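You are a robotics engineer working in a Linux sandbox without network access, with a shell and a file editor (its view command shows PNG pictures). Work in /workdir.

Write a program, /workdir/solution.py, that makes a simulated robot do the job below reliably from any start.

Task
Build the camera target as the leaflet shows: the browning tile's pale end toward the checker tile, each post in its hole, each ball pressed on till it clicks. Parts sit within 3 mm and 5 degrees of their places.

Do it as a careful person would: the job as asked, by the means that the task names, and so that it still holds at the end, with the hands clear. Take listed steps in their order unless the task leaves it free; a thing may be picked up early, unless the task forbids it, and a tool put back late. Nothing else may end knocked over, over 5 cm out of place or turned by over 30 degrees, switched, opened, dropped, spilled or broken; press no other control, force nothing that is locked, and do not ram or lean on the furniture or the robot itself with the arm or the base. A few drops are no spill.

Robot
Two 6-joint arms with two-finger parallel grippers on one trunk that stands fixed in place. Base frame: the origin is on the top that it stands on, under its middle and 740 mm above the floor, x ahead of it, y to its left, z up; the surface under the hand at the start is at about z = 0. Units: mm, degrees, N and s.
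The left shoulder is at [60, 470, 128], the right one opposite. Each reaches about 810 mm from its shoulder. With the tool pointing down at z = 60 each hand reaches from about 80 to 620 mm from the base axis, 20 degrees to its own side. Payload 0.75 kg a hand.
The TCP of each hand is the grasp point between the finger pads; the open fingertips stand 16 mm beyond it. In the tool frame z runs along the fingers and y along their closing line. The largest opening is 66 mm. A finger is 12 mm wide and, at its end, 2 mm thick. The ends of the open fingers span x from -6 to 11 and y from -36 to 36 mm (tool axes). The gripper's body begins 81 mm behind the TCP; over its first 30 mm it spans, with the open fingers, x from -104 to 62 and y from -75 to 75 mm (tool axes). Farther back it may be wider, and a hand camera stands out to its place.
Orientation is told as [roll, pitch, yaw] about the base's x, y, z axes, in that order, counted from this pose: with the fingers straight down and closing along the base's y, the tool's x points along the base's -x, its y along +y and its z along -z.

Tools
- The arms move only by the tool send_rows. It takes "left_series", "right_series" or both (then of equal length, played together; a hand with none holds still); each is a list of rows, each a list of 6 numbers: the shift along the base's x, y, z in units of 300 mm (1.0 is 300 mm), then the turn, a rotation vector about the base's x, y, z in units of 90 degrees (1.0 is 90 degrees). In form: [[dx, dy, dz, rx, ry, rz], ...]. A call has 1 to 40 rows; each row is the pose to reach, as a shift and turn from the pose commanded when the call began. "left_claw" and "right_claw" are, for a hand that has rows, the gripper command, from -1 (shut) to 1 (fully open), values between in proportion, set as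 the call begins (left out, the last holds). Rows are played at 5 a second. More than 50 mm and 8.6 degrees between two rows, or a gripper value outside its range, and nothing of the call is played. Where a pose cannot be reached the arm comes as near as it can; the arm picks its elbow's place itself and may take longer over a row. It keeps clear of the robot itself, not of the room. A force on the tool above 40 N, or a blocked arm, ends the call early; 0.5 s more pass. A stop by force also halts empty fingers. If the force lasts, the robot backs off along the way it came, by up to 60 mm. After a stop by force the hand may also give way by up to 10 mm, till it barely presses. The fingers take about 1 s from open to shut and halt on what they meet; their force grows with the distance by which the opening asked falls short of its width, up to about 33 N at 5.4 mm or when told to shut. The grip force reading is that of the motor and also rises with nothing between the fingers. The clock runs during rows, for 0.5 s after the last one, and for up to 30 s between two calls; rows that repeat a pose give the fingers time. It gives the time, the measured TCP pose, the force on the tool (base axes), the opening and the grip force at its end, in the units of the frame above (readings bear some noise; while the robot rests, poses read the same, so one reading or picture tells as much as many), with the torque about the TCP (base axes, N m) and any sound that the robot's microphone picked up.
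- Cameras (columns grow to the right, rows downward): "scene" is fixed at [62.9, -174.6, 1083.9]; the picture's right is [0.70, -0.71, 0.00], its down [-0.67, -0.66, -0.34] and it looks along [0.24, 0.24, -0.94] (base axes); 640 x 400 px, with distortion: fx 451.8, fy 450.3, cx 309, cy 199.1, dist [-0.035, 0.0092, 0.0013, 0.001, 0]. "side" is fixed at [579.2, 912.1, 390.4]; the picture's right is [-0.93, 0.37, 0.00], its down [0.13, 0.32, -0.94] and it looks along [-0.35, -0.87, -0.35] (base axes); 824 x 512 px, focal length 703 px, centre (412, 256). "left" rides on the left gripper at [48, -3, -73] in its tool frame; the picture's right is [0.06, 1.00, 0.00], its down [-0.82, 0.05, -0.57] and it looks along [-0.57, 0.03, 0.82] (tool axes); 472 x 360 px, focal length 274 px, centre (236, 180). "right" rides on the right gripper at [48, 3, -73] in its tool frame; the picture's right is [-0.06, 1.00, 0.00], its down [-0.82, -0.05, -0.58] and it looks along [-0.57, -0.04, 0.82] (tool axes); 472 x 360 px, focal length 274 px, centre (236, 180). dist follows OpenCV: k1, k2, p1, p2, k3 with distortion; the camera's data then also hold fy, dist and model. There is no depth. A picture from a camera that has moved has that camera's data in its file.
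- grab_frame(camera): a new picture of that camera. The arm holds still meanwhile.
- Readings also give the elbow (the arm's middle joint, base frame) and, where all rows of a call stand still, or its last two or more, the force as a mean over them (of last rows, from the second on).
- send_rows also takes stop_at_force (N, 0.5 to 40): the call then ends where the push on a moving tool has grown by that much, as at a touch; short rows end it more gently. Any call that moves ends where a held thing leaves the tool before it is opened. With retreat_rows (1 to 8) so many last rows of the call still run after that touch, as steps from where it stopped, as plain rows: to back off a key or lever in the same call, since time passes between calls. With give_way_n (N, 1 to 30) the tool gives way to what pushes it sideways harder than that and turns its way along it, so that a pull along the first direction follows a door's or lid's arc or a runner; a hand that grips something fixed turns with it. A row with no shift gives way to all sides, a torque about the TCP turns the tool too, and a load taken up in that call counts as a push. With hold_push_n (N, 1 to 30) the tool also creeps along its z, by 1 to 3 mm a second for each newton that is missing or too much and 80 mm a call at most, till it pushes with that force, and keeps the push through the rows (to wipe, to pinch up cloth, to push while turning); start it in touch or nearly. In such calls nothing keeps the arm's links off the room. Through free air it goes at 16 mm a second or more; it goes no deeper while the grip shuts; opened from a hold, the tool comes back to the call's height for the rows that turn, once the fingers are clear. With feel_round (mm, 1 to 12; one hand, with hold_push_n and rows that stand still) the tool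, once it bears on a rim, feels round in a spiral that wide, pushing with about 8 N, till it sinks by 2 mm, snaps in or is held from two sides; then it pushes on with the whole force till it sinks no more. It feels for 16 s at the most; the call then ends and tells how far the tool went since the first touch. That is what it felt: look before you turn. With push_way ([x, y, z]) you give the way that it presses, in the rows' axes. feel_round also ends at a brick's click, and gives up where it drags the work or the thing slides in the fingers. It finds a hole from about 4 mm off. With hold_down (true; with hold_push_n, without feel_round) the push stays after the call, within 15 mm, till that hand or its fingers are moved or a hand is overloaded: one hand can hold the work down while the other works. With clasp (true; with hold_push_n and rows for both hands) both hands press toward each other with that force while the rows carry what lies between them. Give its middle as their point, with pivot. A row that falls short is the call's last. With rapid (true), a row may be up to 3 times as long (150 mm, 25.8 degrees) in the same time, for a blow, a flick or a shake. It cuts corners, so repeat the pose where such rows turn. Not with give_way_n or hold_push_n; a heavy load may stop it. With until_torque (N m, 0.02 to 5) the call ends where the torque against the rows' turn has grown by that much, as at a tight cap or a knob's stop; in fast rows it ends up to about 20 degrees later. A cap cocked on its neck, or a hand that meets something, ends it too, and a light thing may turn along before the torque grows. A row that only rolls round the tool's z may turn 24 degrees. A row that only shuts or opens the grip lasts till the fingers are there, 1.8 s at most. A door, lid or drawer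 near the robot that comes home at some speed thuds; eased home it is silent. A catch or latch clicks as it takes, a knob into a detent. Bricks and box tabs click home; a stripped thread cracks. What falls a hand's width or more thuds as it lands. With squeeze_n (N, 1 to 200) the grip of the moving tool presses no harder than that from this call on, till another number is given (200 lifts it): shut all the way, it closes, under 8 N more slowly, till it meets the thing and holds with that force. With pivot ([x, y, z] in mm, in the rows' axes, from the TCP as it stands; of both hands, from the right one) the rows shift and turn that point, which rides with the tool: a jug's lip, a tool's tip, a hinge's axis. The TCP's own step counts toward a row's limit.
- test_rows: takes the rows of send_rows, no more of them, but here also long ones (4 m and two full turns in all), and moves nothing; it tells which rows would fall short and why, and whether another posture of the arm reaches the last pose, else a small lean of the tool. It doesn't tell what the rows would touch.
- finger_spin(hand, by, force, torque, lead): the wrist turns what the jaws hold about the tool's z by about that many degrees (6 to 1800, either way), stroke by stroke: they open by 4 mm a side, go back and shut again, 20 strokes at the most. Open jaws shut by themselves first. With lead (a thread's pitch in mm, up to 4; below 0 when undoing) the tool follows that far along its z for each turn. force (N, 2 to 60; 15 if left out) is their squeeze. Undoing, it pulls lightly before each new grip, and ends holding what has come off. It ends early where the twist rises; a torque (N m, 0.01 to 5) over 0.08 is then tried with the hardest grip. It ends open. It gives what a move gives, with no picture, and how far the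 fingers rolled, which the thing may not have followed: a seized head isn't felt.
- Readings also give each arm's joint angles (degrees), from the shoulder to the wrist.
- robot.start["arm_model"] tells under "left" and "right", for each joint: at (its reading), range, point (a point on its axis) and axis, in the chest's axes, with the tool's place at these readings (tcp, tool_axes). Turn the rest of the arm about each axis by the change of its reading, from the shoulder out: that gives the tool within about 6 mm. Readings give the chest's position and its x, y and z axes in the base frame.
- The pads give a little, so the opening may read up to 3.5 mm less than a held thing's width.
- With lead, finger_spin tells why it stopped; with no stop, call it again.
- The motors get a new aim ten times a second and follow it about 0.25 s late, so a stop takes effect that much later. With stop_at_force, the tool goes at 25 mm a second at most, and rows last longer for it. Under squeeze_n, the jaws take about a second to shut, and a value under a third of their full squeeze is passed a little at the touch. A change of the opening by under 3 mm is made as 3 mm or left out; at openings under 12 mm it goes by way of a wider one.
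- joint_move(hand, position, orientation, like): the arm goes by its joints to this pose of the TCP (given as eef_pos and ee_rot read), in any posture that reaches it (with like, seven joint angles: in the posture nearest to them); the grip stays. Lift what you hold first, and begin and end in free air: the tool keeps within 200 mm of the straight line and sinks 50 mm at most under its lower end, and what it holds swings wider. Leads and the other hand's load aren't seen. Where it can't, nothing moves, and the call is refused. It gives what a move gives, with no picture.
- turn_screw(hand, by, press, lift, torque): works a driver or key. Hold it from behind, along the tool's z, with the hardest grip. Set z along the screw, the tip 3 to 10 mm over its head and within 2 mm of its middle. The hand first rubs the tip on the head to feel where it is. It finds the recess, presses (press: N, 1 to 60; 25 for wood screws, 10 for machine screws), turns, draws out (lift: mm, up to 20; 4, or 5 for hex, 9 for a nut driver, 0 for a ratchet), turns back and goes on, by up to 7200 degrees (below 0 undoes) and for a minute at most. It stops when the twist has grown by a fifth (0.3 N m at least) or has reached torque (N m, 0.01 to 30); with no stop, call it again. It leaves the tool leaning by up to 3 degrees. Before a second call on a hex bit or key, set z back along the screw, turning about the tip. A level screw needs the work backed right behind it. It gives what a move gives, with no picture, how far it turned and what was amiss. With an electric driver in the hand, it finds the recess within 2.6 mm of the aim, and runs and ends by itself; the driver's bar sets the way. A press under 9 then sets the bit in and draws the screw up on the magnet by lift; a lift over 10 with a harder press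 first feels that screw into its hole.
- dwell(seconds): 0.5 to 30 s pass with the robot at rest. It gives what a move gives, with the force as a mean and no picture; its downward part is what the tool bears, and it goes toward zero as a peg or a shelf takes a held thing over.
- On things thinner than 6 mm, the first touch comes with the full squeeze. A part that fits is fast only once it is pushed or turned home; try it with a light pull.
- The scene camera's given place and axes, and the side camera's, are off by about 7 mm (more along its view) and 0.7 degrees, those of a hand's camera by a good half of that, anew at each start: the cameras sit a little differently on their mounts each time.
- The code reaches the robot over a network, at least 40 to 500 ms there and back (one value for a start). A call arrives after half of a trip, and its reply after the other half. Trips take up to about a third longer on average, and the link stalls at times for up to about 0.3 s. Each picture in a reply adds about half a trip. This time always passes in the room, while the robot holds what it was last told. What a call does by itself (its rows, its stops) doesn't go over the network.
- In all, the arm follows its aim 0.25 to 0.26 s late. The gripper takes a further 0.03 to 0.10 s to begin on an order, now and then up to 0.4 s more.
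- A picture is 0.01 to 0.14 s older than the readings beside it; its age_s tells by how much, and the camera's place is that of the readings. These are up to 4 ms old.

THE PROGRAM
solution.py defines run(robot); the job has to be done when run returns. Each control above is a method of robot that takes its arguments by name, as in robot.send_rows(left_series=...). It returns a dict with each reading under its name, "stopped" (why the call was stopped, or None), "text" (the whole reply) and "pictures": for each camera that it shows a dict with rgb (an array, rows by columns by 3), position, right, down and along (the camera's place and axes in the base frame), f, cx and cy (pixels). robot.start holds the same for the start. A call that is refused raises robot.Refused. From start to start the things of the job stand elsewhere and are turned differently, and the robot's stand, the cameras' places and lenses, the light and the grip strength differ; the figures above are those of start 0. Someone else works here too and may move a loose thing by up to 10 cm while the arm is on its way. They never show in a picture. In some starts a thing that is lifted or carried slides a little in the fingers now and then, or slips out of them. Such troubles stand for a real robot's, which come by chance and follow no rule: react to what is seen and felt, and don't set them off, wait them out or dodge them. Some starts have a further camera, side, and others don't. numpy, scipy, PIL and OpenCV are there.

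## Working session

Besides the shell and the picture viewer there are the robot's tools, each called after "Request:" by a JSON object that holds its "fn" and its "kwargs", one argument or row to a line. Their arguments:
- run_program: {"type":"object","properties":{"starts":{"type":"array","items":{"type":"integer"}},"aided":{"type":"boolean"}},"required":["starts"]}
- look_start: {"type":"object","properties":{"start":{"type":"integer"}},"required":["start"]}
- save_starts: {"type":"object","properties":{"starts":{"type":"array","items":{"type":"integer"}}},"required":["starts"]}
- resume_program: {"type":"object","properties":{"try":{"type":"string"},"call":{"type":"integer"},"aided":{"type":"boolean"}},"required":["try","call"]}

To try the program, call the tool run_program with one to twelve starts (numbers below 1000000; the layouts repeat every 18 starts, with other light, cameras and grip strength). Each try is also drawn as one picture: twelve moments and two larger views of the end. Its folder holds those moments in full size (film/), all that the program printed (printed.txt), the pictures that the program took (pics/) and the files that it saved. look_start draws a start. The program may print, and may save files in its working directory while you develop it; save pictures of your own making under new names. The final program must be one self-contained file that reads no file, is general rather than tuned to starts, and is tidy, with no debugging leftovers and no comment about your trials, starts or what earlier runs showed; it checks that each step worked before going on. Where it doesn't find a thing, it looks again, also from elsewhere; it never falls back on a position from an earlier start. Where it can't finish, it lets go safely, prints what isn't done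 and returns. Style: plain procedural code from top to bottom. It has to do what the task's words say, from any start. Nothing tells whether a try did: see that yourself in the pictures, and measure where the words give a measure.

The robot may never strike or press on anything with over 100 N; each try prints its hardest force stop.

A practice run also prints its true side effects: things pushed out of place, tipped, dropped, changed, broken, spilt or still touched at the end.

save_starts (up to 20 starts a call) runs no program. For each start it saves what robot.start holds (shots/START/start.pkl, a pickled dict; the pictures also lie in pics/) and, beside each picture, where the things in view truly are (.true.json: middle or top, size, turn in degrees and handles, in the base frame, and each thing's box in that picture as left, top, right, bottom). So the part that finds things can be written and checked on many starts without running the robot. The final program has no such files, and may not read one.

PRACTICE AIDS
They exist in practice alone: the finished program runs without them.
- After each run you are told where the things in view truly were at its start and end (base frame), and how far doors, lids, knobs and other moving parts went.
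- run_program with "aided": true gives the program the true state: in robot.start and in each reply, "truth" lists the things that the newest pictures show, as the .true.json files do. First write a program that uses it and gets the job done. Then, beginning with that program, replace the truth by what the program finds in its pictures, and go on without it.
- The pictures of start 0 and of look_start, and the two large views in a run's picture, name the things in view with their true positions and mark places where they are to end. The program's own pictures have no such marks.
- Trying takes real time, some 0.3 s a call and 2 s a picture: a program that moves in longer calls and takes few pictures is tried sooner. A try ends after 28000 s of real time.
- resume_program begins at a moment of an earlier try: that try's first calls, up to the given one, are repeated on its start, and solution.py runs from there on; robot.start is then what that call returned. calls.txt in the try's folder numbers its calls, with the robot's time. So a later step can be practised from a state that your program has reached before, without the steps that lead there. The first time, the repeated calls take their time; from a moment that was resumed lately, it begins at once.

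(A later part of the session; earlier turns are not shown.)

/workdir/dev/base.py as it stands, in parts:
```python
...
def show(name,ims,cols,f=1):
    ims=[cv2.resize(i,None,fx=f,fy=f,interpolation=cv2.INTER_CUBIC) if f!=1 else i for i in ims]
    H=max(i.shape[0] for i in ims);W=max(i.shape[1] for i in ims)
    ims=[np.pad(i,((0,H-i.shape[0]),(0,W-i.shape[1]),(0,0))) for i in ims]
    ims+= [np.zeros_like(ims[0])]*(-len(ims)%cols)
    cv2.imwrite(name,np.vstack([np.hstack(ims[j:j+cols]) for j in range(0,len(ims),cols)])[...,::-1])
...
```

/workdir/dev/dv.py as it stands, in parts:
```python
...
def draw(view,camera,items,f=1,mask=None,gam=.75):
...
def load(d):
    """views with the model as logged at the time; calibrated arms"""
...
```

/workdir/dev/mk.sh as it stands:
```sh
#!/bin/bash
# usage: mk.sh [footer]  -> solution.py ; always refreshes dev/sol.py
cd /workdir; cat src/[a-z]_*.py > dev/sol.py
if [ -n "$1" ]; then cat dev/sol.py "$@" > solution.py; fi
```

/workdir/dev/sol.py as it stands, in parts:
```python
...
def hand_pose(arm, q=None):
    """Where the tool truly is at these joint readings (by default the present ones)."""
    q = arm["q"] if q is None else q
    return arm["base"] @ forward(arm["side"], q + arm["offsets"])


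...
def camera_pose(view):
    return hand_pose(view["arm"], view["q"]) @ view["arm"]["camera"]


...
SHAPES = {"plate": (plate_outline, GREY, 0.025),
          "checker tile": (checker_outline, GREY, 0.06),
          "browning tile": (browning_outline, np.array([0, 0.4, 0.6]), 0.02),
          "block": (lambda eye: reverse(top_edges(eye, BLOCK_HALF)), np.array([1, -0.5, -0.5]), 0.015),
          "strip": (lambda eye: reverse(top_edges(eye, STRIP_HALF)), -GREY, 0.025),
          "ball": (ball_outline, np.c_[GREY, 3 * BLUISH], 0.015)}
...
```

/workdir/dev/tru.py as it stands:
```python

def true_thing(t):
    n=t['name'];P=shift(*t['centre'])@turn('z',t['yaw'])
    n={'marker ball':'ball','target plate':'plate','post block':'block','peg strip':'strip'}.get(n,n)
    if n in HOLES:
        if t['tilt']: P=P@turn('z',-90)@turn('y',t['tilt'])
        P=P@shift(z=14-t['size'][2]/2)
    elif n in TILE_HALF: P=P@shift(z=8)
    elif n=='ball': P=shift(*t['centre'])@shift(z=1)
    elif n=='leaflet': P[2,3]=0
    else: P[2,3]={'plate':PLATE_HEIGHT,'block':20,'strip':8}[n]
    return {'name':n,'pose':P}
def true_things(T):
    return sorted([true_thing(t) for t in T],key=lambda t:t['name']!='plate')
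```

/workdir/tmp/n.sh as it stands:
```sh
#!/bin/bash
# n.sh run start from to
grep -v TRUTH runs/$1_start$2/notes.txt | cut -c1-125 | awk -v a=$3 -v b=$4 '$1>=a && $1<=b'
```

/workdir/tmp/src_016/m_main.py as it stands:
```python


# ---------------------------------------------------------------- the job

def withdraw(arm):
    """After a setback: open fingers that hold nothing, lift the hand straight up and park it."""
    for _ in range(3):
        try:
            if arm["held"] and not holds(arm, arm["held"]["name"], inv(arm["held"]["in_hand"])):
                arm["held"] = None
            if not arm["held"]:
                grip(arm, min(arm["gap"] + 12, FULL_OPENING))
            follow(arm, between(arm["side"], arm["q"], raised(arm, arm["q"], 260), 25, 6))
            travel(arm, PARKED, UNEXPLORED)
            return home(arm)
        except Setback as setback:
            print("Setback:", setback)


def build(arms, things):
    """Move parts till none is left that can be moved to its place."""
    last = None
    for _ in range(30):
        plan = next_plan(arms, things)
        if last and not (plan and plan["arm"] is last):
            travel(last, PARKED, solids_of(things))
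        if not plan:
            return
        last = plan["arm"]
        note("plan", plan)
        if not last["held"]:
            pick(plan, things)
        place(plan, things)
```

```bash
cd /workdir; cat src/j_plan.py src/k_handle.py src/m_main.py
```

```text
# ---------------------------------------------------------------- planning
# A job is a part, what it is to go on, and its pose there. A way to hold a part is
# a cost, an arm and the tool's pose in the part's frame.

GROUND = {"name": "table", "pose": np.eye(4)}
PAD = np.array([3.5, 0, 9])  # where a round part is held, in the tool's frame


def opening_for(name, grasp, slack=0):
    """A part's width between the fingers at a grasp, with some slack."""
    if name in TILE_HALF:
        half = TILE_HALF[name][1]
    elif name in HOLES:
        half = SHAFT_RADIUS if apply(grasp, PAD)[2] > 10 else FLANGE_RADIUS
    else:
        half = BALL_RADIUS
    return min(2 * half + slack, FULL_OPENING)


@cache
def grasps_of(name):
    """The grasps of a part, as pairs of a cost and the tool's pose in the part's frame."""
    if name in TILE_HALF:
        return [(abs(tilt) / 10,
                 shift(z=5 * abs(np.sin(np.radians(tilt))) - 9) @ facing(azimuth, tilt) @ shift(-3.5, 0, -16))
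                for tilt in (0, 15, -15, 30, -30) for azimuth in (0, 180)]
    pad = shift(*-PAD)
    if name == "ball":
        return [(abs(tilt) / 10, facing(0, tilt) @ pad) for tilt in (0, 15, -15, 30, 45, -45, 65, -65)]
    grasps, flange = [], solid(np.eye(4), *bodies(name)[0], 3)[None]
    for tilt in (0, 15, 30, 45, 60, 75, 95, 115, 135, -45, -60, -75, -95, -115, -135):
        lowest = max(20, SHAFT_TOP[name] + STUD_LENGTH - 50 / max(np.cos(np.radians(tilt)), 0.1))
        tools = {height: shift(z=height) @ facing(0, tilt) @ pad for height in np.arange(lowest, SHAFT_TOP[name] - 7, 8)}
        clear = [height for height, tool in tools.items() if clearance(apply(tool, hand_points(2 * SHAFT_RADIUS)), flange) > 0]
        grasps += [(min(abs(tilt - 20) / 20, 3) + height / 25 + 2 * (tilt < 0), tools[height]) for height in clear[:5:2]]
        if abs(tilt) > 60:
            grasps.append((8, shift(z=FLANGE_HEIGHT / 2) @ facing(0, tilt) @ pad))
    return grasps


def ways_to_hold(arms, thing):
    for arm in arms:
        if arm["held"] is thing:
            return [(0, arm, inv(thing["in_hand"]))]
    return [(cost, arm, grasp) for cost, grasp in sorted(grasps_of(thing["name"]), key=lambda pair: pair[0])
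            for arm in arms]


def spins_of(name):
    """The turns about a part's z axis that leave it looking the same."""
    degrees = {"checker tile": [0, 180], "browning tile": [0]}.get(name, range(0, 360, 15))
    return [turn("z", angle) for angle in degrees]


def strain(q):
    """A cost that grows as a posture gets stretched, twisted or near a limit."""
    if joint_room(q) < 0:
        return np.inf
    return 12 / (joint_room(q) + 2) + abs(q[3]) / 40 + abs(q[5]) / 200 + (max(90 - q[2], 0) / 35) ** 2


def crowding(arm, tool, points, solids):
    """A cost that grows as the hand comes near things at a tool pose and on the way there."""
    q, spare = joints_for(arm, tool), 20
    if clearance(apply(tool, points), solids[:2]) < -1:
        return np.inf
    for pose in (tool, tool @ shift(z=-25), tool @ shift(z=-50), shift(z=35) @ tool):
        passed = joints_for(arm, pose)
        spare = min(spare, room_at(arm, passed, points, solids[2:]))
        if spare < 0 or joint_room(passed) < 0 or abs(passed - q).max() > 40:
            return np.inf
    return 20 / (spare + 2) - 20 / 22


def best_spin(way, name, pose, solids, slack, budget=np.inf):
    """The cheapest turn of a grasp about a part at a pose, as cost and spin (None if none will do)."""
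    _, arm, grasp = way
    points = hand_points(opening_for(name, grasp, slack))
    tools = [(spin, pose @ spin @ grasp) for spin in spins_of(name)]
    options = [(strain(joints_for(arm, tool)), spin, tool) for spin, tool in tools if abs(tool[2, 1]) < 0.14]
    best = budget, None
    for cost, spin, tool in sorted(options, key=lambda option: option[0]):
        if cost < best[0]:
            cost += crowding(arm, tool, points, solids)
        if cost < best[0]:
            best = cost, spin
    return best


def plan_move(ways, job, things):
    """The cheapest way to do a job with one grasp; None if there is none."""
    thing, support, local = job
    name, goal, plan, budget = thing["name"], support["pose"] @ local, None, np.inf
    others = [other for other in things if other is not thing]
    solids = solids_of(others)
    loose = [other for other in others if other["name"] in PARTS and "on" not in other]
    if clearance(apply(goal, thing_points(thing)), solids_of(loose)[1:]) < 0:
        return None
    for way in ways:
        cost, arm, grasp = way
        taking, take = (0, np.eye(4)) if arm["held"] is thing else best_spin(way, name, thing["pose"], solids, 24, budget - cost)
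        if take is None:
            continue
        giving, give = best_spin(way, name, goal, solids, 12, budget - cost - taking)
        if give is not None:
            budget = cost + taking + giving
            plan = {"cost": budget, "arm": arm, "thing": thing, "grasp": take @ grasp,
                    "on": support, "local": local @ give @ inv(take)}
    return plan


def free_places(thing, things):
    """Poses in which a part could rest on the bare table, those nearest the plate first."""
    name, points = thing["name"], thing_points(thing)
    solids = np.vstack([solids_of([other for other in things if other is not thing])[1:], ROBOT])
    spots = [(x, y) for x in range(120, 501, 45) for y in range(-380, 441, 45)]
    spots.sort(key=lambda spot: norm(spot - things[0]["pose"][:2, 3]) + 0.5 * abs(spot[1]))
    for index, spot in enumerate(spots):
        for yaw in [0] if name == "ball" else range(20 * index % 60, 360, 60):
            pose = shift(*spot) @ turn("z", yaw) @ rest_pose(name, name in HOLES)
            if clearance(apply(pose, points), solids) > 25:
                yield pose


def plan_relay(ways, job, things):
    """A move to a place on the table from where the job can be done with a new grasp."""
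    (takers, givers), (thing, support, local) = ways, job
    others = [other for other in things if other is not thing]
    solids, name, plans = solids_of(others), thing["name"], []
    takers = [way for way in takers
              if way[1]["held"] or best_spin(way, name, thing["pose"], solids, 24)[1] is not None]
    givers = [way for way in givers if best_spin(way, name, support["pose"] @ local, solids, 12)[1] is not None]
    for place in free_places(thing, things) if takers and givers else ():
        first = plan_move(takers, (thing, GROUND, place), things)
        second = first and plan_move(givers, ({"name": name, "pose": place}, support, local), others)
        if second:
            plans.append(dict(first, cost=first["cost"] + second["cost"]))
        if len(plans) == 8:
            break
    return min(plans, key=lambda plan: plan["cost"], default=None)


def plan_set_down(arms, thing, things):
    """A move to any free place on the table; a post that can't be laid down is stood up."""
    ways, name = ways_to_hold(arms, thing), thing["name"]
    for standing in (False, True):
        for place in islice(free_places(thing, things), 150):
            place = shift(*place[:2, 3]) @ rest_pose(name) if standing else place
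            plan = plan_move(ways, (thing, GROUND, place), things)
            if plan:
                return plan
    return None


def open_jobs(things):
    """The jobs that are left in each of the leaflet's steps, the lowest first."""
    plate = things[0]
    loose = sorted((thing for thing in things if "on" not in thing), key=lambda thing: SHAFT_TOP.get(thing["name"], 0))
    bare = [post for post in things if post["name"] in HOLES and "on" in post
            and not any(thing.get("on") is post for thing in things)]
    return [[(tile, plate, shift(*POCKETS[tile["name"]], TILE_HEIGHT)) for tile in loose if tile["name"] in POCKETS],
            [(post, plate, shift(*HOLES[post["name"]])) for post in loose if post["name"] in HOLES],
            [(ball, post, shift(z=SHAFT_TOP[post["name"]] + NECK_END))
             for post in sorted(bare, key=lambda post: SHAFT_TOP[post["name"]])
             for ball in loose if ball["name"] == "ball"]]


def next_plan(arms, things):
    """The next move: a part straight to its place if possible, else by way of the table."""
    held = next((arm["held"] for arm in arms if arm["held"]), None)
    if any(arm["held"] and arm["tries"] > 1 for arm in arms):
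        return plan_set_down(arms, held, things)
    for jobs in open_jobs(things):
        if held and jobs and not any(job[0] is held for job in jobs):
            break
        jobs = [job for job in jobs if not held or job[0] is held]
        for job in jobs:
            # A ball that has fallen over is stood on its neck first, which makes the neck's way exact.
            fallen = job[0]["name"] == "ball" and lean(job[0]["pose"]) > 30
            plan = not fallen and plan_move(ways_to_hold(arms, job[0]), job, things)
            if plan:
                return plan
        for job in jobs:
            fresh = ways_to_hold(arms, {"name": job[0]["name"]})
            plan = plan_relay((ways_to_hold(arms, job[0]), fresh), job, things)
            if plan:
                return plan
    return held and plan_set_down(arms, held, things)


# ---------------------------------------------------------------- looking closely

def refit(view, thing, things, spread, least_seen=0.15):
    """Correct a thing's pose from a picture. Returns whether it was seen near there."""
    name, mask = thing["name"], hidden(view, things, thing)
    prior = level(thing["pose"], PLATE_HEIGHT) if name == "plate" else thing["pose"]
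    result = best_fit(view, camera_pose(view), name, prior, spread, mask)
    note("refit", thing, result)
    found = result["seen"] > least_seen and max(result["match"], evidence(view, name, result, mask)) > 0.62
    if found:
        thing["pose"] = result["pose"]
    return found


def refit_plate(view, things, spread):
    found = refit(view, things[0], things, [spread, spread, 0.5, 0.08, 0.08, spread / 5], 0.04)
    carry_along(things)
    return found


def refit_held(view, spread):
    """Correct the held part's pose in the fingers from a picture. Returns whether it was seen there."""
    thing = view["held"]
    result = best_fit(view, view["arm"]["camera"], thing["name"], thing["in_hand"], spread, finger_mask(view))
    note("held", dict(thing, pose=thing["in_hand"]), result)
    if result["match"] > 0.45:
        thing["in_hand"] = result["pose"]
    return result["match"] > 0.45


def neck_pose(view, ball):
    """A loose ball's pose: fallen over if its dark neck shows beside it, else upright."""
    camera, centre = camera_pose(view), ball["pose"][:3, 3]
    poses = [shift(*centre) @ turn("z", yaw) @ turn("y", BALL_FALL) for yaw in range(0, 360, 4)]
    neck = np.vstack([circle((0, 0, z), NECK_RADIUS - 1, 16)[:, :3] for z in (3 - NECK_END, 1 - NECK_END)])
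    points = np.array([apply(pose, neck) for pose in poses])
    rays, sight = unit(points - camera[:3, 3]), centre - camera[:3, 3]
    telling = ((norm(np.cross(rays, sight), axis=2) > BALL_RADIUS + 0.5)
               & (norm(np.cross(rays, sight - [0, 0, NECK_END]), axis=2) > NECK_RADIUS + 3))
    grey = (sample(view["rgb"], project(view, apply(inv(camera), points))) / view["arm"]["table"]).mean(axis=2)
    scores = ((0.55 - grey / np.median(grey)).clip(-0.15, 0.15) * telling).sum(axis=1)
    note("neck", scores.max().round(2), 4 * scores.argmax(), grey.min().round(2))
    return poses[scores.argmax()] if scores.max() > 1 else shift(*centre)


def inspect(arm, thing, near, things, opening=None):
    """Before the hand goes down to near some joints, see from above that a thing is still there."""
    solids = solids_of([other for other in things if other is not arm["held"]])
    point = hand_pose(arm, near)[:3, 3] if thing is things[0] else middle(thing)
    postures = (viewpoints(arm, point, 230, solids, (0, -15)) or viewpoints(arm, point, 230, solids, (15, 30))
                or viewpoints(arm, point, 300, solids, (0, 15, 30)))
    for q in sorted(postures, key=lambda q: norm((q - near) * [2, 2, 2, 2, 2, 1]))[:12:4]:
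        travel(arm, q, solids, opening)
        view = look(arm)
        found = arm["held"] and refit_plate(view, things, 3)
        if thing is not things[0]:
            found = refit(view, thing, things, np.ones(6) if "on" in thing else [8, 8, 5, 1, 1, 4])
        if found:
            return view
    raise Setback(f"the {thing['name']} isn't where it was")


# ---------------------------------------------------------------- picking up

def grip(arm, opening):
    return send(arm, [arm["aim"]] * 5, opening)


def holds(arm, name, grasp):
    return abs(arm["gap"] - opening_for(name, grasp) + 1.5) < 3.5


def let_go(arm):
    """Ease off, open the fingers and draw them back."""
    follow(arm, [arm["q"]])
    thing, arm["held"] = arm["held"], None
    grip(arm, opening_for(thing["name"], inv(thing["in_hand"]), 12))
    follow(arm, straight(arm, hand_pose(arm), hand_pose(arm) @ shift(z=-50), 12))


def pick(plan, things):
    """Take a part as planned; a ball that doesn't lie as was thought is left for a new plan."""
    arm, thing, grasp = plan["arm"], plan["thing"], plan["grasp"]
    name = thing["name"]
    view = inspect(arm, thing, joints_for(arm, thing["pose"] @ grasp), things, opening_for(name, grasp, 24))
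    if name == "ball" and lean(inv(thing["pose"]) @ (seen := neck_pose(view, thing))) > 20:
        thing["pose"] = seen
        return
    travel(arm, joints_for(arm, thing["pose"] @ grasp @ shift(z=-50)), solids_of(things))
    for back in (25, 0):
        if not refit(look(arm), thing, things, [5, 5, 3, 1, 1, 4]):
            raise Setback(f"the {name} isn't where it was")
        settle(arm, thing["pose"] @ grasp @ shift(z=-back), 0.7 + back / 20)
    grip(arm, 0)
    note("gap", arm)
    if not holds(arm, name, grasp):
        raise Setback(f"the fingers missed the {name}")
    taken_at = hand_pose(arm)
    arm["held"], arm["tries"], thing["in_hand"] = thing, 0, inv(taken_at) @ thing["pose"]
    follow(arm, straight(arm, taken_at, shift(z=35) @ taken_at, 12))
    if not refit_held(look(arm), [3, 1.5, 3, 1, 4, 1]):
        follow(arm, straight(arm, hand_pose(arm), taken_at, 6))
        let_go(arm)
        raise Setback(f"the {name} isn't in the fingers as it should be")


# ---------------------------------------------------------------- putting in place

def aim_at(arm, goal, height=0):
    """The tool pose that holds the part at a height over a goal."""
    return shift(z=height) @ goal @ inv(arm["held"]["in_hand"])


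def offset_from(arm, goal):
    """How far the held part is from a goal."""
    return difference(goal, hand_pose(arm) @ arm["held"]["in_hand"])[:3]


def goal_of(plan):
    return plan["on"]["pose"] @ plan["local"]


def line_up(plan, things, height, aside=(0, 0)):
    """Look at the held part and at its place, and bring the one to a height over the other."""
    arm, support = plan["arm"], plan["on"]
    view = look(arm)
    seen = refit_held(view, [1, 0.5, 1, 1, 3, 1])
    if support is not GROUND:
        if not seen:
            raise Setback(f"the {plan['thing']['name']} isn't in the fingers as it should be")
        refit_plate(view, things, 1.5)
    if support["name"] in HOLES:
        refit(view, support, things, [0.7, 0.7, 0.3, 1, 1, 1], 0.05)
    settle(arm, shift(*aside) @ aim_at(arm, goal_of(plan), height), 0.7 + height / 40)


def lower(arm, goal, height):
    """Lower the held part to a height over its goal. Returns the height that it got to."""
    aim = shift(*offset_from(arm, goal)[:2].clip(-0.5, 0.5)) @ aim_at(arm, goal, height)
    follow(arm, straight(arm, hand_pose(arm), aim, 1.5))
    note("lower", offset_from(arm, goal))
    return offset_from(arm, goal)[2]


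def press(arm, goal, force):
    """Press the held part down where it is. Returns its height over the goal."""
    aim = shift(*offset_from(arm, goal)[:2]) @ aim_at(arm, goal)
    follow(arm, [joints_for(arm, aim)] * 2, push=force)
    note("press", force, offset_from(arm, goal))
    return offset_from(arm, goal)[2]


def corner_first(arm, goal, corner):
    """Joints that dip one corner of a tile into its pocket, draw it against the rim and level the tile."""
    half = np.array(TILE_HALF[arm["held"]["name"]])
    pivot, slopes = shift(*corner * half, -TILE_HEIGHT), np.degrees(4.5 / (2 * half)) * corner
    poses = [hand_pose(arm)]
    for outward, height, tilt in ((-2.2, 7, 1), (-2.2, 1.2, 1), (2, 1.2, 1), (2, 0.8, 0.5), (2, 0, 0), (0, -1.5, 0)):
        tipped = shift(*outward * corner, height) @ turn("y", tilt * slopes[0]) @ turn("x", -tilt * slopes[1])
        poses.append(aim_at(arm, goal @ pivot @ tipped @ inv(pivot)))
    return [q for start, end in zip(poses, poses[1:]) for q in straight(arm, start, end, 1.2)]


def seat_tile(arm, goal, attempt):
    """Set a tile into its pocket, leading with another corner at each attempt."""
    paths = [corner_first(arm, goal, corner) for corner in np.array([(1, 1), (-1, -1), (1, -1), (-1, 1)])]
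    rooms = [min(map(joint_room, path)) for path in paths]
    paths = [path for path, room in zip(paths, rooms) if room >= min(max(rooms), 0)]
    follow(arm, paths[attempt % len(paths)])
    note("corner", offset_from(arm, goal))
    return press(arm, goal, 4) < 1.3


def seat_round(arm, goal, entry):
    """Slide a post into its hole, or a ball onto its stud and press till it clicks."""
    if lower(arm, goal, entry - 4.5) > entry - 1.5 or lower(arm, goal, entry - 8) > entry - 3.5:
        return False
    lower(arm, goal, -1)
    if arm["held"]["name"] in HOLES:
        return press(arm, goal, 4) < 2 or press(arm, goal, 10) < 2
    for force in range(8, 33, 4):
        if not arm["clicked"]:
            press(arm, goal, force)
    return arm["clicked"]


def seat(plan, things, entry):
    """Set the held part in its place; if it doesn't go in, lift it, look again and aim a little aside.

    The aims form a spiral that is drawn out along the camera's view, where the pictures tell least.
    """
    arm, name = plan["arm"], plan["thing"]["name"]
    sight = unit((goal_of(plan) - hand_pose(arm) @ arm["camera"])[:3, 3])[:2]
    arm["clicked"] = False
    for attempt in range(8 if name in POCKETS else 20):
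        aside = turn("z", 137.5 * attempt)[:2, 0] * 0.42 * np.sqrt(max(attempt - 1, 0))
        aside += 2.5 * (aside @ sight) * sight
        line_up(plan, things, entry + 3, aside)
        goal = goal_of(plan)
        note("at", offset_from(arm, goal), aside)
        if seat_tile(arm, goal, attempt) if name in POCKETS else seat_round(arm, shift(*aside) @ goal, entry):
            return
        lower(arm, shift(*aside) @ goal, entry + 6)
    raise Setback(f"the {name} won't go into its place")


def place(plan, things):
    """Put the held part down as planned, let go and see that it stays there."""
    arm, thing, support = plan["arm"], plan["thing"], plan["on"]
    name, entry = thing["name"], 0
    if support is not GROUND:
        entry = RIM_HEIGHT if name in POCKETS else PIN_LENGTH if name in HOLES else STUD_LENGTH
        inspect(arm, support, joints_for(arm, aim_at(arm, goal_of(plan))), things)
    arm["tries"] += 1
    solids = solids_of([other for other in things if other is not thing])
    travel(arm, joints_for(arm, aim_at(arm, goal_of(plan), entry + 30)), solids)
    line_up(plan, things, entry + 10)
    if support is GROUND:
        lower(arm, goal_of(plan), -2)
    else:
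        seat(plan, things, entry)
        thing.update(on=support, local=plan["local"])
    thing["pose"] = goal_of(plan)
    let_go(arm)
    if not refit(look(arm), thing, things, [5, 5, 2, 1, 1, 4] if support is GROUND else np.ones(6)):
        raise Setback(f"the {name} isn't seen where it was put")
    miss = difference(goal_of(plan), thing["pose"])
    note("miss", miss)
    if support is things[0] and (norm(miss[:3]) > 3.5 or norm(miss[3:]) > 2.5):
        del thing["on"]
        raise Setback(f"the {name} doesn't sit right")
    carry_along(things)


# ---------------------------------------------------------------- the job

def build(arms, things):
    """Move parts till none is left that can be moved to its place."""
    last = None
    for _ in range(30):
        plan = next_plan(arms, things)
        if last and not (plan and plan["arm"] is last):
            travel(last, PARKED, solids_of(things))
        if not plan:
            return
        last = plan["arm"]
        note("plan", plan)
        if not last["held"]:
            pick(plan, things)
        if last["held"]:
            place(plan, things)
    raise Setback("the parts have been moved too often")


def withdraw(arm):
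    """After a setback: open fingers that hold nothing, lift the hand straight up and park it."""
    for _ in range(3):
        try:
            if arm["held"] and not holds(arm, arm["held"]["name"], inv(arm["held"]["in_hand"])):
                arm["held"] = None
            if not arm["held"]:
                grip(arm, min(arm["gap"] + 12, FULL_OPENING))
            follow(arm, between(arm["side"], arm["q"], raised(arm, arm["q"], 260), 25, 6))
            travel(arm, PARKED, UNEXPLORED)
            return home(arm)
        except (Setback, arm["robot"].Refused) as setback:
            print("Setback:", setback)


def give_up(arms, things):
    """Set down what is still held and tell what isn't done."""
    for arm in arms:
        if arm["held"]:
            try:
                plan = plan_set_down(arms, arm["held"], things)
                if plan:
                    place(plan, things)
            except (Setback, arm["robot"].Refused) as setback:
                print("Setback:", setback)
            withdraw(arm)
    print("Not in place:", ", ".join(lacking(in_place(things))) or "nothing, but the last check is missing")


def run(robot):
    arms, things = [start_arm(robot, hand) for hand in SIDES], []
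    for attempt in range(12):
        try:
            surveys = [survey(arm, 7 * (attempt % 3)) for arm in arms]
            things = take_stock(sum(surveys, []), things or [get_bearings(arms, surveys)])
            note("stock", things)
            if not lacking(in_place(things)):
                print("The camera target is built.")
                return
            # Parts that aren't found are looked for from other bearings before the work goes on.
            if not lacking(things) or attempt % 3 == 2:
                build(arms, things)
        except (Setback, robot.Refused) as setback:
            print("Setback:", setback)
            note("SETBACK", setback)
            for arm in arms:
                withdraw(arm)
    give_up(arms, things)
```

```bash
cd /workdir; tmp/n.sh 018 76 300 380; cat tmp/v6.py; cat dev/dv.py; cat dev/ed.py
```

```text
300    refit plate m1.00 s0.08 [ 0.2 -0.  -0.3  0.  -0.   0. ]
300    refit purpl m1.00 s0.53 [ 0.3  1.3  0.  -0.1  0.1  0. ]
302    held ball m0.96 s0.56 [ 0.2  0.  -0.1  0.   0.   0. ]
302    refit plate m1.00 s0.06 [-0.1  0.8 -0.1 -0.  -0.  -0. ]
302    refit purpl m1.00 s0.79 [ 0.2  0.4 -0.1 -0.1  0.1 -0. ]
305    held ball m0.96 s0.56 [-0.  -0.   0.1  0.  -0.   0. ]
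305    refit plate m0.98 s0.06 [ 0.2 -0.1  0.   0.   0.   0. ]
305    refit purpl m1.00 s0.70 [ 0.2  0.4 -0.  -0.1  0.   0. ]
306    at [ 0.1  0.4 12.4] [0. 0.]
307    lower [-0.   0.3  5.7]
308    lower [0.5 0.7 1.4]
309    lower [0.4 0.5 0.9]
310    press 8 [0.1 0.2 0.4]
311    press 12 [-0.3 -0.2  0.5]
312    press 16 [-0.1 -0.  -0.6]
316    refit ball m1.00 s0.79 [ 0.2 -0.1 -0.5  0.   0.   0. ]
316    miss [ 0.2 -0.1 -0.5  0.   0.   0. ]
316 PLAN ball [  81.1 -262.9   15. ] -> yellow post right 15.0 cost 4.8 610.0
318    refit ball m0.90 s1.00 [-0.2  1.2 -2.1  0.   0.   0. ]
318    neck -1.05 256 0.42
320    refit ball m0.90 s1.00 [ 0.2 -0.6  1.8 -0.   0.   0. ]
322    refit ball m0.92 s1.00 [-0.1 -0.   0.6 -0.   0.   0. ]
327    gap 22.0
329    held ball m0.94 s0.65 [-0.7 -0.5  0.1  0.  -0.   0. ]
331    refit plate m1.00 s0.19 [-0.6 -0.2  0.1 -0.  -0.   0. ]
331    refit yello m0.00 s0.00 [0. 0. 0. 0. 0. 0.]
331 SETBACK the yellow post isn't where it was
380    leaflet 0.5282728542579012
380    cand block [301.3 282.   20.1] 0  1.00 True [1.0, 1.0, 1.0]
380    cand block [301.3 282.   20.1] 0  1.00 True [1.0, 1.0, 1.0]
380    cand block [301.4 252.7  20.2] 0  0.74 True [0.65, 0.83]
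380    cand block [301.2 312.1  20. ] 0  0.67 True [0.68, 0.66, 0.65]
380    cand strip [ 251.8 -335.1    7.9] 0  0.99 True [1.0, 0.97]
380    cand strip [ 251.8 -336.1    8.3] 0  0.99 True [1.0, 0.97]
380    cand strip [690.3 217.7   4.1] 0  0.76 True [0.24, 0.99, 0.48, 0.53]
380    cand strip [692.1 551.9   3.6] 0  0.73 True [0.38, 0.8, 0.65]
380    cand checker tile [308.8  62.   38. ] 0 on 1.19 True [0.93, 0.93, 0.97, 1.0]
380    cand browning tile [307.7 -44.   38. ] 0 on 1.17 True [0.57, 0.97, 0.95, 0.97]
380    cand red post [421.2  92.8  22. ] 0 on 1.06 True [0.74, 0.98, 0.74, 0.75]
380    cand blue post [419.9 -27.2  22. ] 0 on 1.09 True [0.88, 0.89, 0.9, 0.72]
380    cand green post [419.3 -87.2  22. ] 0 on 0.91 True [0.61, 0.81, 0.49]
380    cand yellow post [370.5  33.3  22. ] 0 on 1.19 True [0.98, 0.5, 0.91, 1.0]
380    cand purple post [369.3 -86.7  22. ] 0 on 1.16 True [0.6, 0.83, 1.0, 0.92]
380    cand ball [369.3 -86.7  73.5] 0 on 1.07 True [0.75, 0.45, 0.98, 0.5]
380    cand ball [178.6 -68.2  13.8] 0  0.91 True [0.8, 0.83, 0.89, 0.93]
380    cand ball [178.7 -67.6  14.4] 0  0.90 False [0.83, 0.83, 0.88, 0.92]
380    cand ball [ 311.5 -147.9   14.2] 0  0.79 True [0.82, 0.72, 0.75, 0.71]
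380    cand ball [ 218.1 -492.8   14.5] 0  0.78 True [0.8, 0.76, 0.72]
380    cand ball [ 218.2 -493.    14.3] 0  0.78 False [0.8, 0.75, 0.72]
380    cand ball [ 311.4 -147.6   14.6] 0  0.77 False [0.81, 0.72, 0.74, 0.72]
380 STOCK lacking [] placed 8
380 PLAN ball [  81.  -262.4   15.3] -> yellow post right 16.0 cost 1.8 705.4
import sys;sys.path.insert(0,'dev')
from dv import *
ims=[];C={}
for a in sys.argv[1:]:
    d,n=a.split(':');n=int(n);d='runs/'+d.replace('_','_start')
    if d not in C: C[d]=load(d)
    L,arms,V=C[d];v=next(v for v in V if v['n']==n)
    F=[e for e in L if e['k']=='fit' and e['n']==n]
    items=[(SHAPES[e['name']],e['res']['pose'] if e['what']=='refit' else hand_pose(v['arm'],v['q'])@e['res']['pose']) for e in F]
    im=draw(v,camera_pose(v),items,1 if len(sys.argv)>3 else 2);cv2.putText(im,a,(5,15),0,.5,(255,255,0));ims.append(im)
show('tmp/a.png',ims,3)
import os;os.environ['OMP_NUM_THREADS']='1';os.environ['OPENBLAS_NUM_THREADS']='1'
import sys,glob,pickle,time,json
from sol import *
import sol
from base import show
np.set_printoptions(precision=2,suppress=True,linewidth=170)
def mkarm(s,hand):
    mount=inv(read_tool(s,hand))@read_camera(s['pictures'][hand])
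    return {"hand":hand,"side":SIDES[hand],"base":np.eye(4),"offsets":np.zeros(6),"mount":mount,"camera":mount,"table":None,"held":None}
def mkview(arm,p,gap):
    return {"arm":arm,"q":inverse(arm['side'],read_camera(p)@inv(arm['mount'])),"gap":gap,"rgb":np.float32(p['rgb']),"f":p['f'],"centre":np.array([p['cx'],p['cy']])-.5}
def draw(view,camera,items,f=1,mask=None,gam=.75):
    im=np.uint8(255*(view['rgb']/255)**gam)
    if mask is not None: im[cv2.morphologyEx(mask,cv2.MORPH_GRADIENT,np.ones((2,2)))>0]=(255,0,255)
    im=cv2.resize(im,None,fx=f,fy=f,interpolation=cv2.INTER_CUBIC)
    for shape,pose in items:
        o=shape[0](apply(inv(pose),camera[:3,3]))
        for u in project(view,apply(inv(camera)@pose,o[:,:3])):
            if abs(u).max()<2000: cv2.circle(im,tuple(int(v) for v in (u+.5)*f),0 if f<2 else 1,(0,255,0),-1)
    return im
def load(d):
    """views with the model as logged at the time; calibrated arms"""
    L=pickle.load(open(d+'/log.pkl','rb'));s=L[0]['r']
    arms={h:mkarm(s,h) for h in SIDES} if 'left' in s['pictures'] and 'right' in s['pictures'] else {h:{"hand":h,"side":SIDES[h],"held":None} for h in SIDES}
    V=[]
    for e in L:
        if e['k']=='grab_frame' and 'model' in e:
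            h=e['hand'];arms[h].update(e['model']);p=e['r']['pictures'][h]
            V.append({"arm":arms[h],"q":e['q'],"gap":e['gap'],"rgb":np.float32(p['rgb']),"f":p['f'],"centre":np.array([p['cx'],p['cy']])-.5,'n':e['n'],'truth':e['r'].get('truth'),'held':e['held'],'hand':h})
        if e['k']=='cal': arms[e['hand']].update(e['model']);arms[e['hand']]['plate']=e['plate']
    return L,arms,V
def truths(L):
    T={}
    for e in L:
        for t in (e.get('r') or {}).get('truth') or []: T.setdefault((t['name'],tuple(t['centre'])),t)
    return list(T.values())
def align(L,arms):
    """move both arms' frames so that the plate is where it truly is"""
    t=next(t for t in truths(L) if t['name']=='target plate');P=shift(*t['centre'][:2],PLATE_HEIGHT)@turn('z',t['yaw'])
    for a in arms.values():
        a['base']=P@inv(a['plate'])@a['base'];a['plate']=P
    return P
sol.note=lambda *a:None
exec(open('/workdir/dev/tru.py').read())
def sub(f,a,b):
    s=open('/workdir/'+f).read();assert s.count(a)>=1,(f,a);open('/workdir/'+f,'w').write(s.replace(a,b))
```

```bash
cd /workdir; for s in 74 75 76 77 78 79 80 81 82 83 84 86; do echo == $s; grep -v TRUTH runs/018_start$s/notes.txt | grep -E "SETBACK" | cut -c1-150; done; ls runs | tail -30
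```

```text
== 74
391 SETBACK the red post won't go into its place
== 75
190 SETBACK the left arm stopped: stopped in row 4 (left hand): the held thing left the tool; the commanded pose is now the measured one
255 SETBACK the plate isn't where it was
310 SETBACK the green post isn't in the fingers as it should be
365 SETBACK the green post isn't in the fingers as it should be
425 SETBACK the green post isn't seen where it was put
621 SETBACK the ball isn't where it was
== 76
331 SETBACK the yellow post isn't where it was
382 SETBACK the yellow post isn't where it was
433 SETBACK the yellow post isn't where it was
484 SETBACK the yellow post isn't where it was
535 SETBACK the yellow post isn't where it was
586 SETBACK the yellow post isn't where it was
637 SETBACK the yellow post isn't where it was
688 SETBACK the yellow post isn't where it was
739 SETBACK the yellow post isn't where it was
== 77
== 78
== 79
70 SETBACK the checker tile isn't where it was
== 80
167 SETBACK the yellow post isn't in the fingers as it should be
314 SETBACK the yellow post isn't where it was
370 SETBACK the yellow post isn't where it was
472 SETBACK the ball isn't where it was
== 81
== 82
385 SETBACK the ball isn't seen where it was put
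== 83
343 SETBACK the ball isn't where it was
== 84
== 86
70 SETBACK the checker tile isn't where it was
316 SETBACK the left arm stopped: stopped in row 7 (left hand): the held thing left the tool; the commanded pose is now the measured one
014_start2
014_start8
015_start54
015_start55
015_start59
015_start61
015_start67
015_start69
015_start70
015_start71
016_start54
016_start59
016_start61
016_start67
017_start72
017_start73
017_start85
017_start88
018_start74
018_start75
018_start76
018_start77
018_start78
018_start79
018_start80
018_start81
018_start82
018_start83
018_start84
018_start86
```

```bash
cd /workdir; dev/mk.sh; python tmp/v6.py 018_76:331 018_76:382 018_80:314 018_80:370 018_80:167 018_80:472 018_79:70 018_86:70 018_83:343; tmp/n.sh 018 80 305 315;  tmp/n.sh 018 76 781 800 | grep -v cand
```

```text
308    refit red p m0.94 s1.00 [-0.1 -0.2  0.1  0.   0.1  0. ]
308    miss [-0.1 -0.2  0.1  0.   0.1  0. ]
308 PLAN yellow post [288.4 116.4  19.9] -> table left 95.0 cost 20.2 526.0
310    refit yello m0.57 s1.00 [ 3.5 -3.9  0.6 -0.1 -0.  -3.3]
312    refit yello m0.67 s1.00 [ 2.  -2.3 -4.6 -0.2 -0.3  2.1]
314    refit yello m0.34 s1.00 [ 0.6 -0.7  0.4 -0.1 -0.1 -2.4]
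314 SETBACK the yellow post isn't where it was
788    leaflet 0.5119206119489987
788 STOCK lacking [] placed 8
788 PLAN ball [  81.  -262.4   15.3] -> yellow post right 16.0 cost 1.8 1521.8
790    refit plate m1.00 s0.19 [-0.4  0.  -0.1  0.   0.   0.1]
790    refit yello m1.00 s0.21 [-0.2 -0.2 -0.   0.  -0.  -0. ]
792    held ball m0.97 s0.60 [-2.7 -0.  -1.1 -0.   0.  -0. ]
792    refit plate m1.00 s0.18 [ 0.3  0.2  0.   0.   0.  -0.1]
792    refit yello m0.98 s0.49 [-0.2 -0.4 -0.1 -0.1  0.2  0. ]
794    held ball m0.97 s0.60 [-0.  0.  0.  0. -0.  0.]
794    refit plate m0.98 s0.15 [-0.2  0.1 -0.2 -0.   0.  -0. ]
794    refit yello m1.00 s0.61 [-0.1 -0.3 -0.2 -0.1  0.2  0. ]
797    at [ 0.   0.2 12.2] [0. 0.]
798    lower [-0.1  0.3  3.5]
799    lower [0.7 1.4 2.4]
800    lower [0.6 1.3 2.2]Traceback (most recent call last):
  File "/workdir/tmp/v6.py", line 7, in <module>
    L,arms,V=C[d];v=next(v for v in V if v['n']==n)
                    ~~~~^^^^^^^^^^^^^^^^^^^^^^^^^^^
StopIteration
```

View /workdir/tmp/a.png

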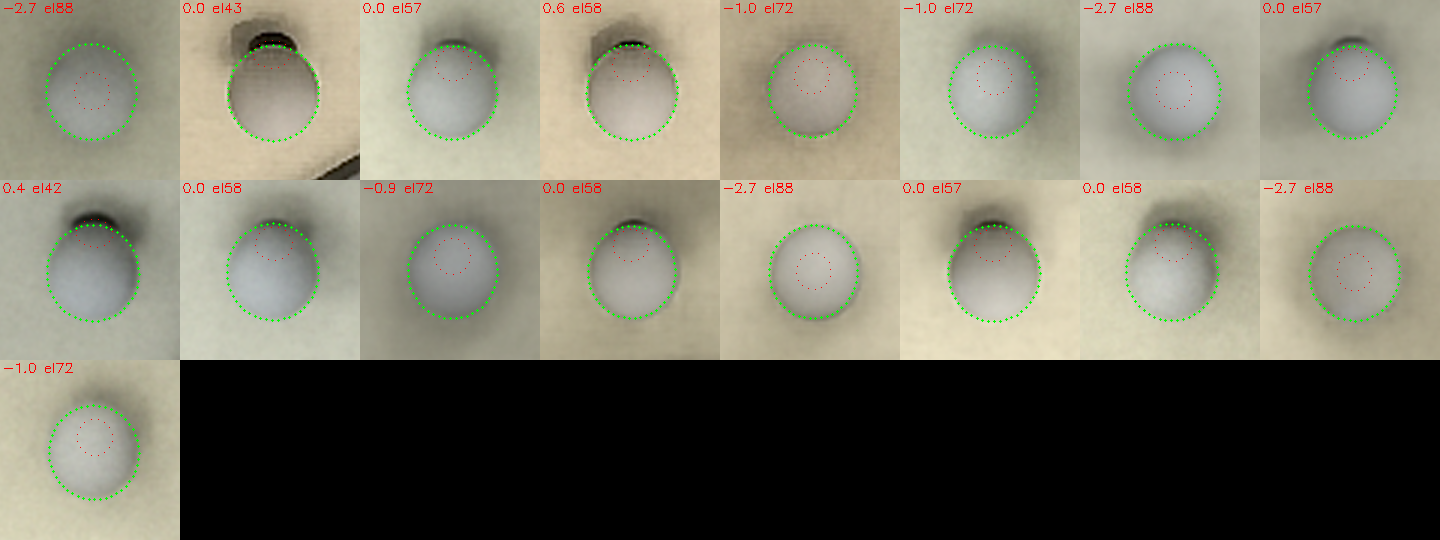

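```bash
cd /workdir; cat > tmp/v6.py <<'E'
import sys;sys.path.insert(0,'dev')
from dv import *
ims=[];C={}
for a in sys.argv[1:]:
    d,n=a.split(':');n=int(n);d='runs/'+d.replace('_','_start')
    if d not in C: C[d]=load(d)
    L,arms,V=C[d];v=[v for v in V if v['n']<=n][-1];n=v['n']
    F=[e for e in L if e['k']=='fit' and e['n']==n]
    items=[(SHAPES[e['name']],e['res']['pose'] if e['what']=='refit' else hand_pose(v['arm'],v['q'])@e['res']['pose']) for e in F]
    im=draw(v,camera_pose(v),items,1 if len(sys.argv)>3 else 2);cv2.putText(im,a.split(':')[0]+':%d'%n,(5,15),0,.5,(255,255,0));ims.append(im)
show('tmp/a.png',ims,3)
E
python tmp/v6.py 018_76:331 018_76:790 018_80:310 018_80:312 018_80:314 018_80:370 018_80:167 018_80:472 018_79:70 018_86:70 018_83:343 018_82:385; tmp/n.sh 018 80 160 168;  tmp/n.sh 018 80 364 370| grep -v cand; tmp/n.sh 018 80 465 472; tmp/n.sh 018 79 64 70 | grep -v cand;  tmp/n.sh 018 86 64 70 | grep -v cand; tmp/n.sh 018 83 336 343;  tmp/n.sh 018 82 372 385
```

```text
161    gap 14.4
163    held yello m0.09 s0.62 [ 0.1 -0.6 -0.8 -0.3  1.3  0.1]
167 SETBACK the yellow post isn't in the fingers as it should be
364    leaflet 0.5951922421315594
364 STOCK lacking [] placed 6
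364 PLAN yellow post [289.7 115.3  20. ] -> table left 115.0 cost 20.6 609.4
366    refit yello m0.65 s1.00 [-1.9  0.2 -4.6 -0.1 -0.1 -1.4]
368    refit yello m0.84 s0.78 [ 0.5 -1.5  0.2 -0.  -0.   0.5]
370    refit yello m0.43 s0.78 [ 0.7 -0.6 -0.3  0.1  0.1 -0.7]
370 SETBACK the yellow post isn't where it was
468    refit yello m0.93 s1.00 [-0.2  0.  -0.4 -0.1  0.4  0. ]
468    miss [-0.2  0.  -0.4 -0.1  0.4  0. ]
468 PLAN ball [ 179.  -399.4   13.2] -> purple post right 15.0 cost 5.9 830.4
470    refit ball m0.88 s1.00 [-0.5  0.8 -6.4  0.  -0.   0. ]
470    neck -2.61 236 0.56
472    refit ball m0.12 s1.00 [ 4.2 -2.4 -0.8 -0.   0.  -0. ]
472 SETBACK the ball isn't where it was
66    calibrated [2.8, 0.9, 0.3, 0.1, 0.3, 0.1, 0.5]
66    leaflet 0.5865251904492021
66 STOCK lacking [] placed 0
66 PLAN checker tile [ 454.  -117.8   15.6] -> plate right 30.0 cost 8.7 120.0
68    refit check m1.00 s1.00 [-0.7  0.8 -0.8 -0.1  0.  -0. ]
70    refit check m0.00 s1.00 [0. 0. 0. 0. 0. 0.]
70 SETBACK the checker tile isn't where it was
66    calibrated [0.3, 0.7, 0.4, 0.1, 0.3, 0.3, 0.3, 0.4, 0.4, 0.1]
66    leaflet 0.5990446920017802
66 STOCK lacking [] placed 0
66 PLAN checker tile [ 387.3 -105.5   15.7] -> plate right 0.0 cost 1.8 152.5
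68    refit check m1.00 s1.00 [ 0.2 -0.3 -0.3 -0.1 -0.  -0. ]
70    refit check m0.01 s1.00 [ 0.1  0.1 -0.  -0.  -0.  -1.1]
70 SETBACK the checker tile isn't where it was
339    refit red p m0.95 s1.00 [ 0.3  0.3 -0.1  0.2  0.1 -0. ]
339    miss [ 0.3  0.3 -0.1  0.2  0.1 -0. ]
339 PLAN ball [221.6 -78.6  13.6] -> purple post left 15.0 cost 3.5 565.5
341    refit ball m0.71 s1.00 [-0.1  0.5 -0.1  0.  -0.  -0. ]
341    neck -2.7 0 0.56
343    refit ball m0.23 s1.00 [ 2.6 -0.4 -2.3  0.   0.  -0. ]
343 SETBACK the ball isn't where it was
374    held ball m0.69 s0.60 [ 0.  -0.  -0.1 -0.   0.  -0. ]
374    refit plate m0.00 s0.00 [ 0.  0.  0. -0.  0.  0.]
374    refit green m0.94 s0.28 [-0.2  0.1 -0.1  0.4  0.9  0. ]
375    at [-0.5 -0.5  9.9] [0. 0.]
376    lower [-0.4 -0.2  3.7]
377    lower [-0.  -0.7  1.4]
378    lower [ 0.2 -0.8  1.4]
379    press 8 [ 0.5 -1.1  1.1]
380    press 12 [ 0.8 -1.2  0.8]
381    press 16 [ 0.3 -0.8 -0.1]
385    refit ball m0.00 s0.00 [0. 0. 0. 0. 0. 0.]
385 SETBACK the ball isn't seen where it was put
```

View /workdir/tmp/a.png

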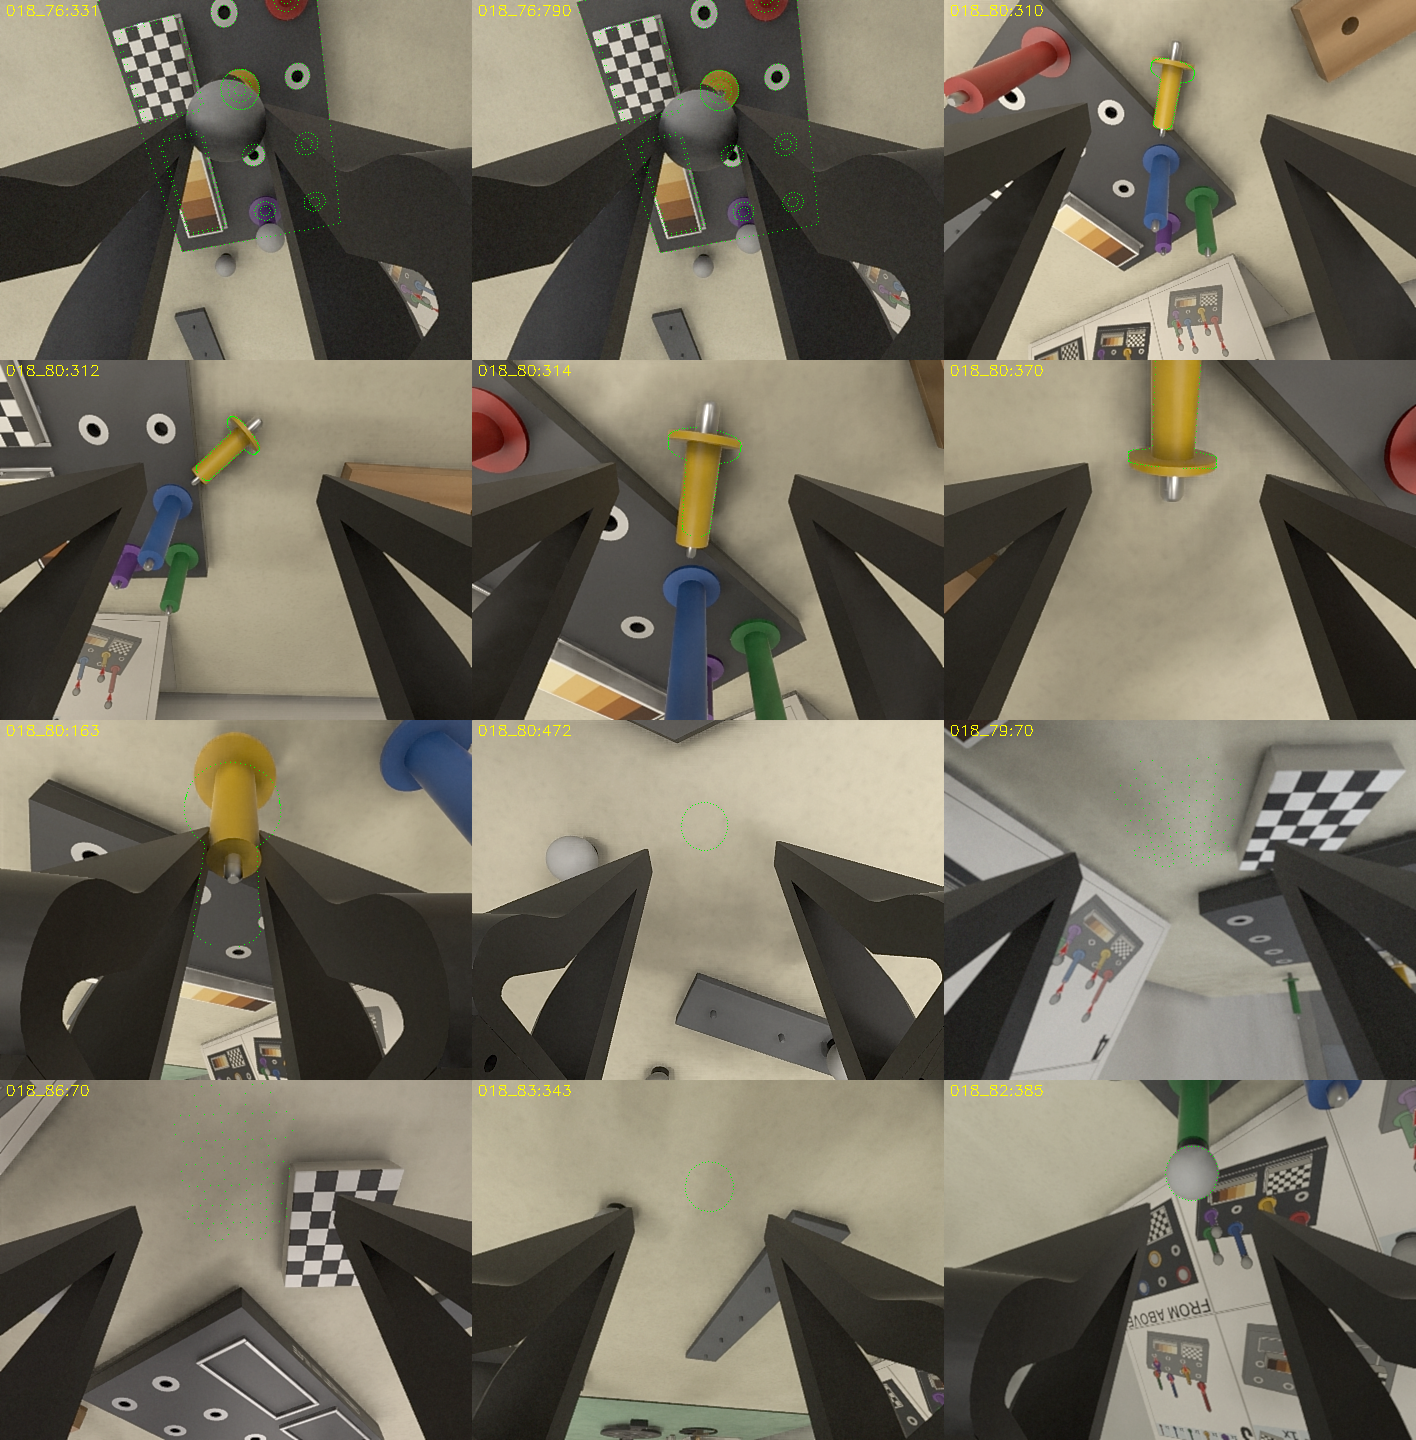

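```bash
cd /workdir; tmp/n.sh 018 75 175 440 | grep -v -E "cand|leaflet"; tmp/n.sh 018 75 615 621
```

```text
177    refit yello m0.86 s1.00 [ 1.7 -0.2 -0.1 -0.5 -1.   0. ]
177    miss [ 1.7 -0.2 -0.1 -0.5 -1.   0. ]
177 PLAN green post [441.9 331.3  13.6] -> plate left 30.0 cost 6.0 322.1
179    refit green m0.98 s1.00 [ 0.1 -0.  -0.4  0.2  0.1  0. ]
181    refit green m0.97 s0.87 [ 0.3 -0.2  0.2  0.3 -0.3 -0. ]
184    refit green m0.99 s0.92 [ 0.1  0.  -0.1  0.2 -0.   0. ]
189    gap 14.4
190 SETBACK the left arm stopped: stopped in row 4 (left hand): the held thing left the tool; the commanded pose is now the m
240 STOCK lacking [] placed 4
240 PLAN green post [444.6 330.8  13.5] -> plate left 30.0 cost 6.0 402.9
242    refit green m0.98 s1.00 [ 0.2 -0.1 -0.1  0.1  0.  -0. ]
244    refit green m0.95 s0.88 [ 0.1 -0.1 -0.1  0.2 -0.1 -0. ]
246    refit green m0.97 s0.90 [-0.1  0.  -0.   0.2 -0.1 -0. ]
249    gap 14.4
251    held green m0.99 s0.67 [-1.3 -1.1 -0.2  0.8  0.2 -0.5]
253    refit plate m1.00 s0.04 [-0.2  0.6 -0.1  0.   0.  -0. ]
255    refit plate m1.00 s0.04 [ 0.5  0.5 -0.   0.  -0.  -0. ]
255 SETBACK the plate isn't where it was
304 STOCK lacking [] placed 4
304 PLAN green post [444.8 330.6  13.3] -> plate left 30.0 cost 1.8 504.6
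306    refit plate m1.00 s0.03 [-0.2  0.4 -0.   0.   0.   0. ]
308    refit plate m1.00 s0.06 [-0.   0.3 -0.  -0.  -0.  -0.1]
310    held green m0.35 s0.78 [-2.7  0.1  0.   0.4  3.2 -0.3]
310 SETBACK the green post isn't in the fingers as it should be
359 STOCK lacking [] placed 4
359 PLAN green post [444.8 330.6  13.3] -> plate left 30.0 cost 1.8 601.6
361    refit plate m1.00 s0.02 [-0.4  0.7 -0.   0.   0.   0. ]
363    refit plate m1.00 s0.06 [ 0.  -0.1  0.  -0.   0.  -0.1]
365    held green m0.20 s0.72 [-1.1  0.1  0.4  0.2  3.1 -0.1]
365 SETBACK the green post isn't in the fingers as it should be
414 STOCK lacking [] placed 4
414 PLAN green post [444.8 330.6  13.3] -> table left 30.0 cost 1.5 699.3
416    held green m0.18 s0.71 [-0.7  0.2  0.3  0.1  3.1 -0.1]
421    lower [ 1.6 -7.  11.7]
425    refit green m0.00 s0.76 [0. 0. 0. 0. 0. 0.]
425 SETBACK the green post isn't seen where it was put
617    refit ball m1.00 s0.75 [-0.1 -0.6 -0.4  0.  -0.  -0. ]
617    miss [-0.1 -0.6 -0.4  0.  -0.  -0. ]
617 PLAN ball [ 363.1 -236.9   13.2] -> yellow post right 15.0 cost 4.6 1043.8
619    refit ball m0.73 s1.00 [ 1.5  0.3 -5.4 -0.   0.  -0. ]
619    neck -1.05 172 0.5
621    refit ball m0.06 s1.00 [ 0.1  4.1  1.4  0.  -0.   0. ]
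621 SETBACK the ball isn't where it was
```

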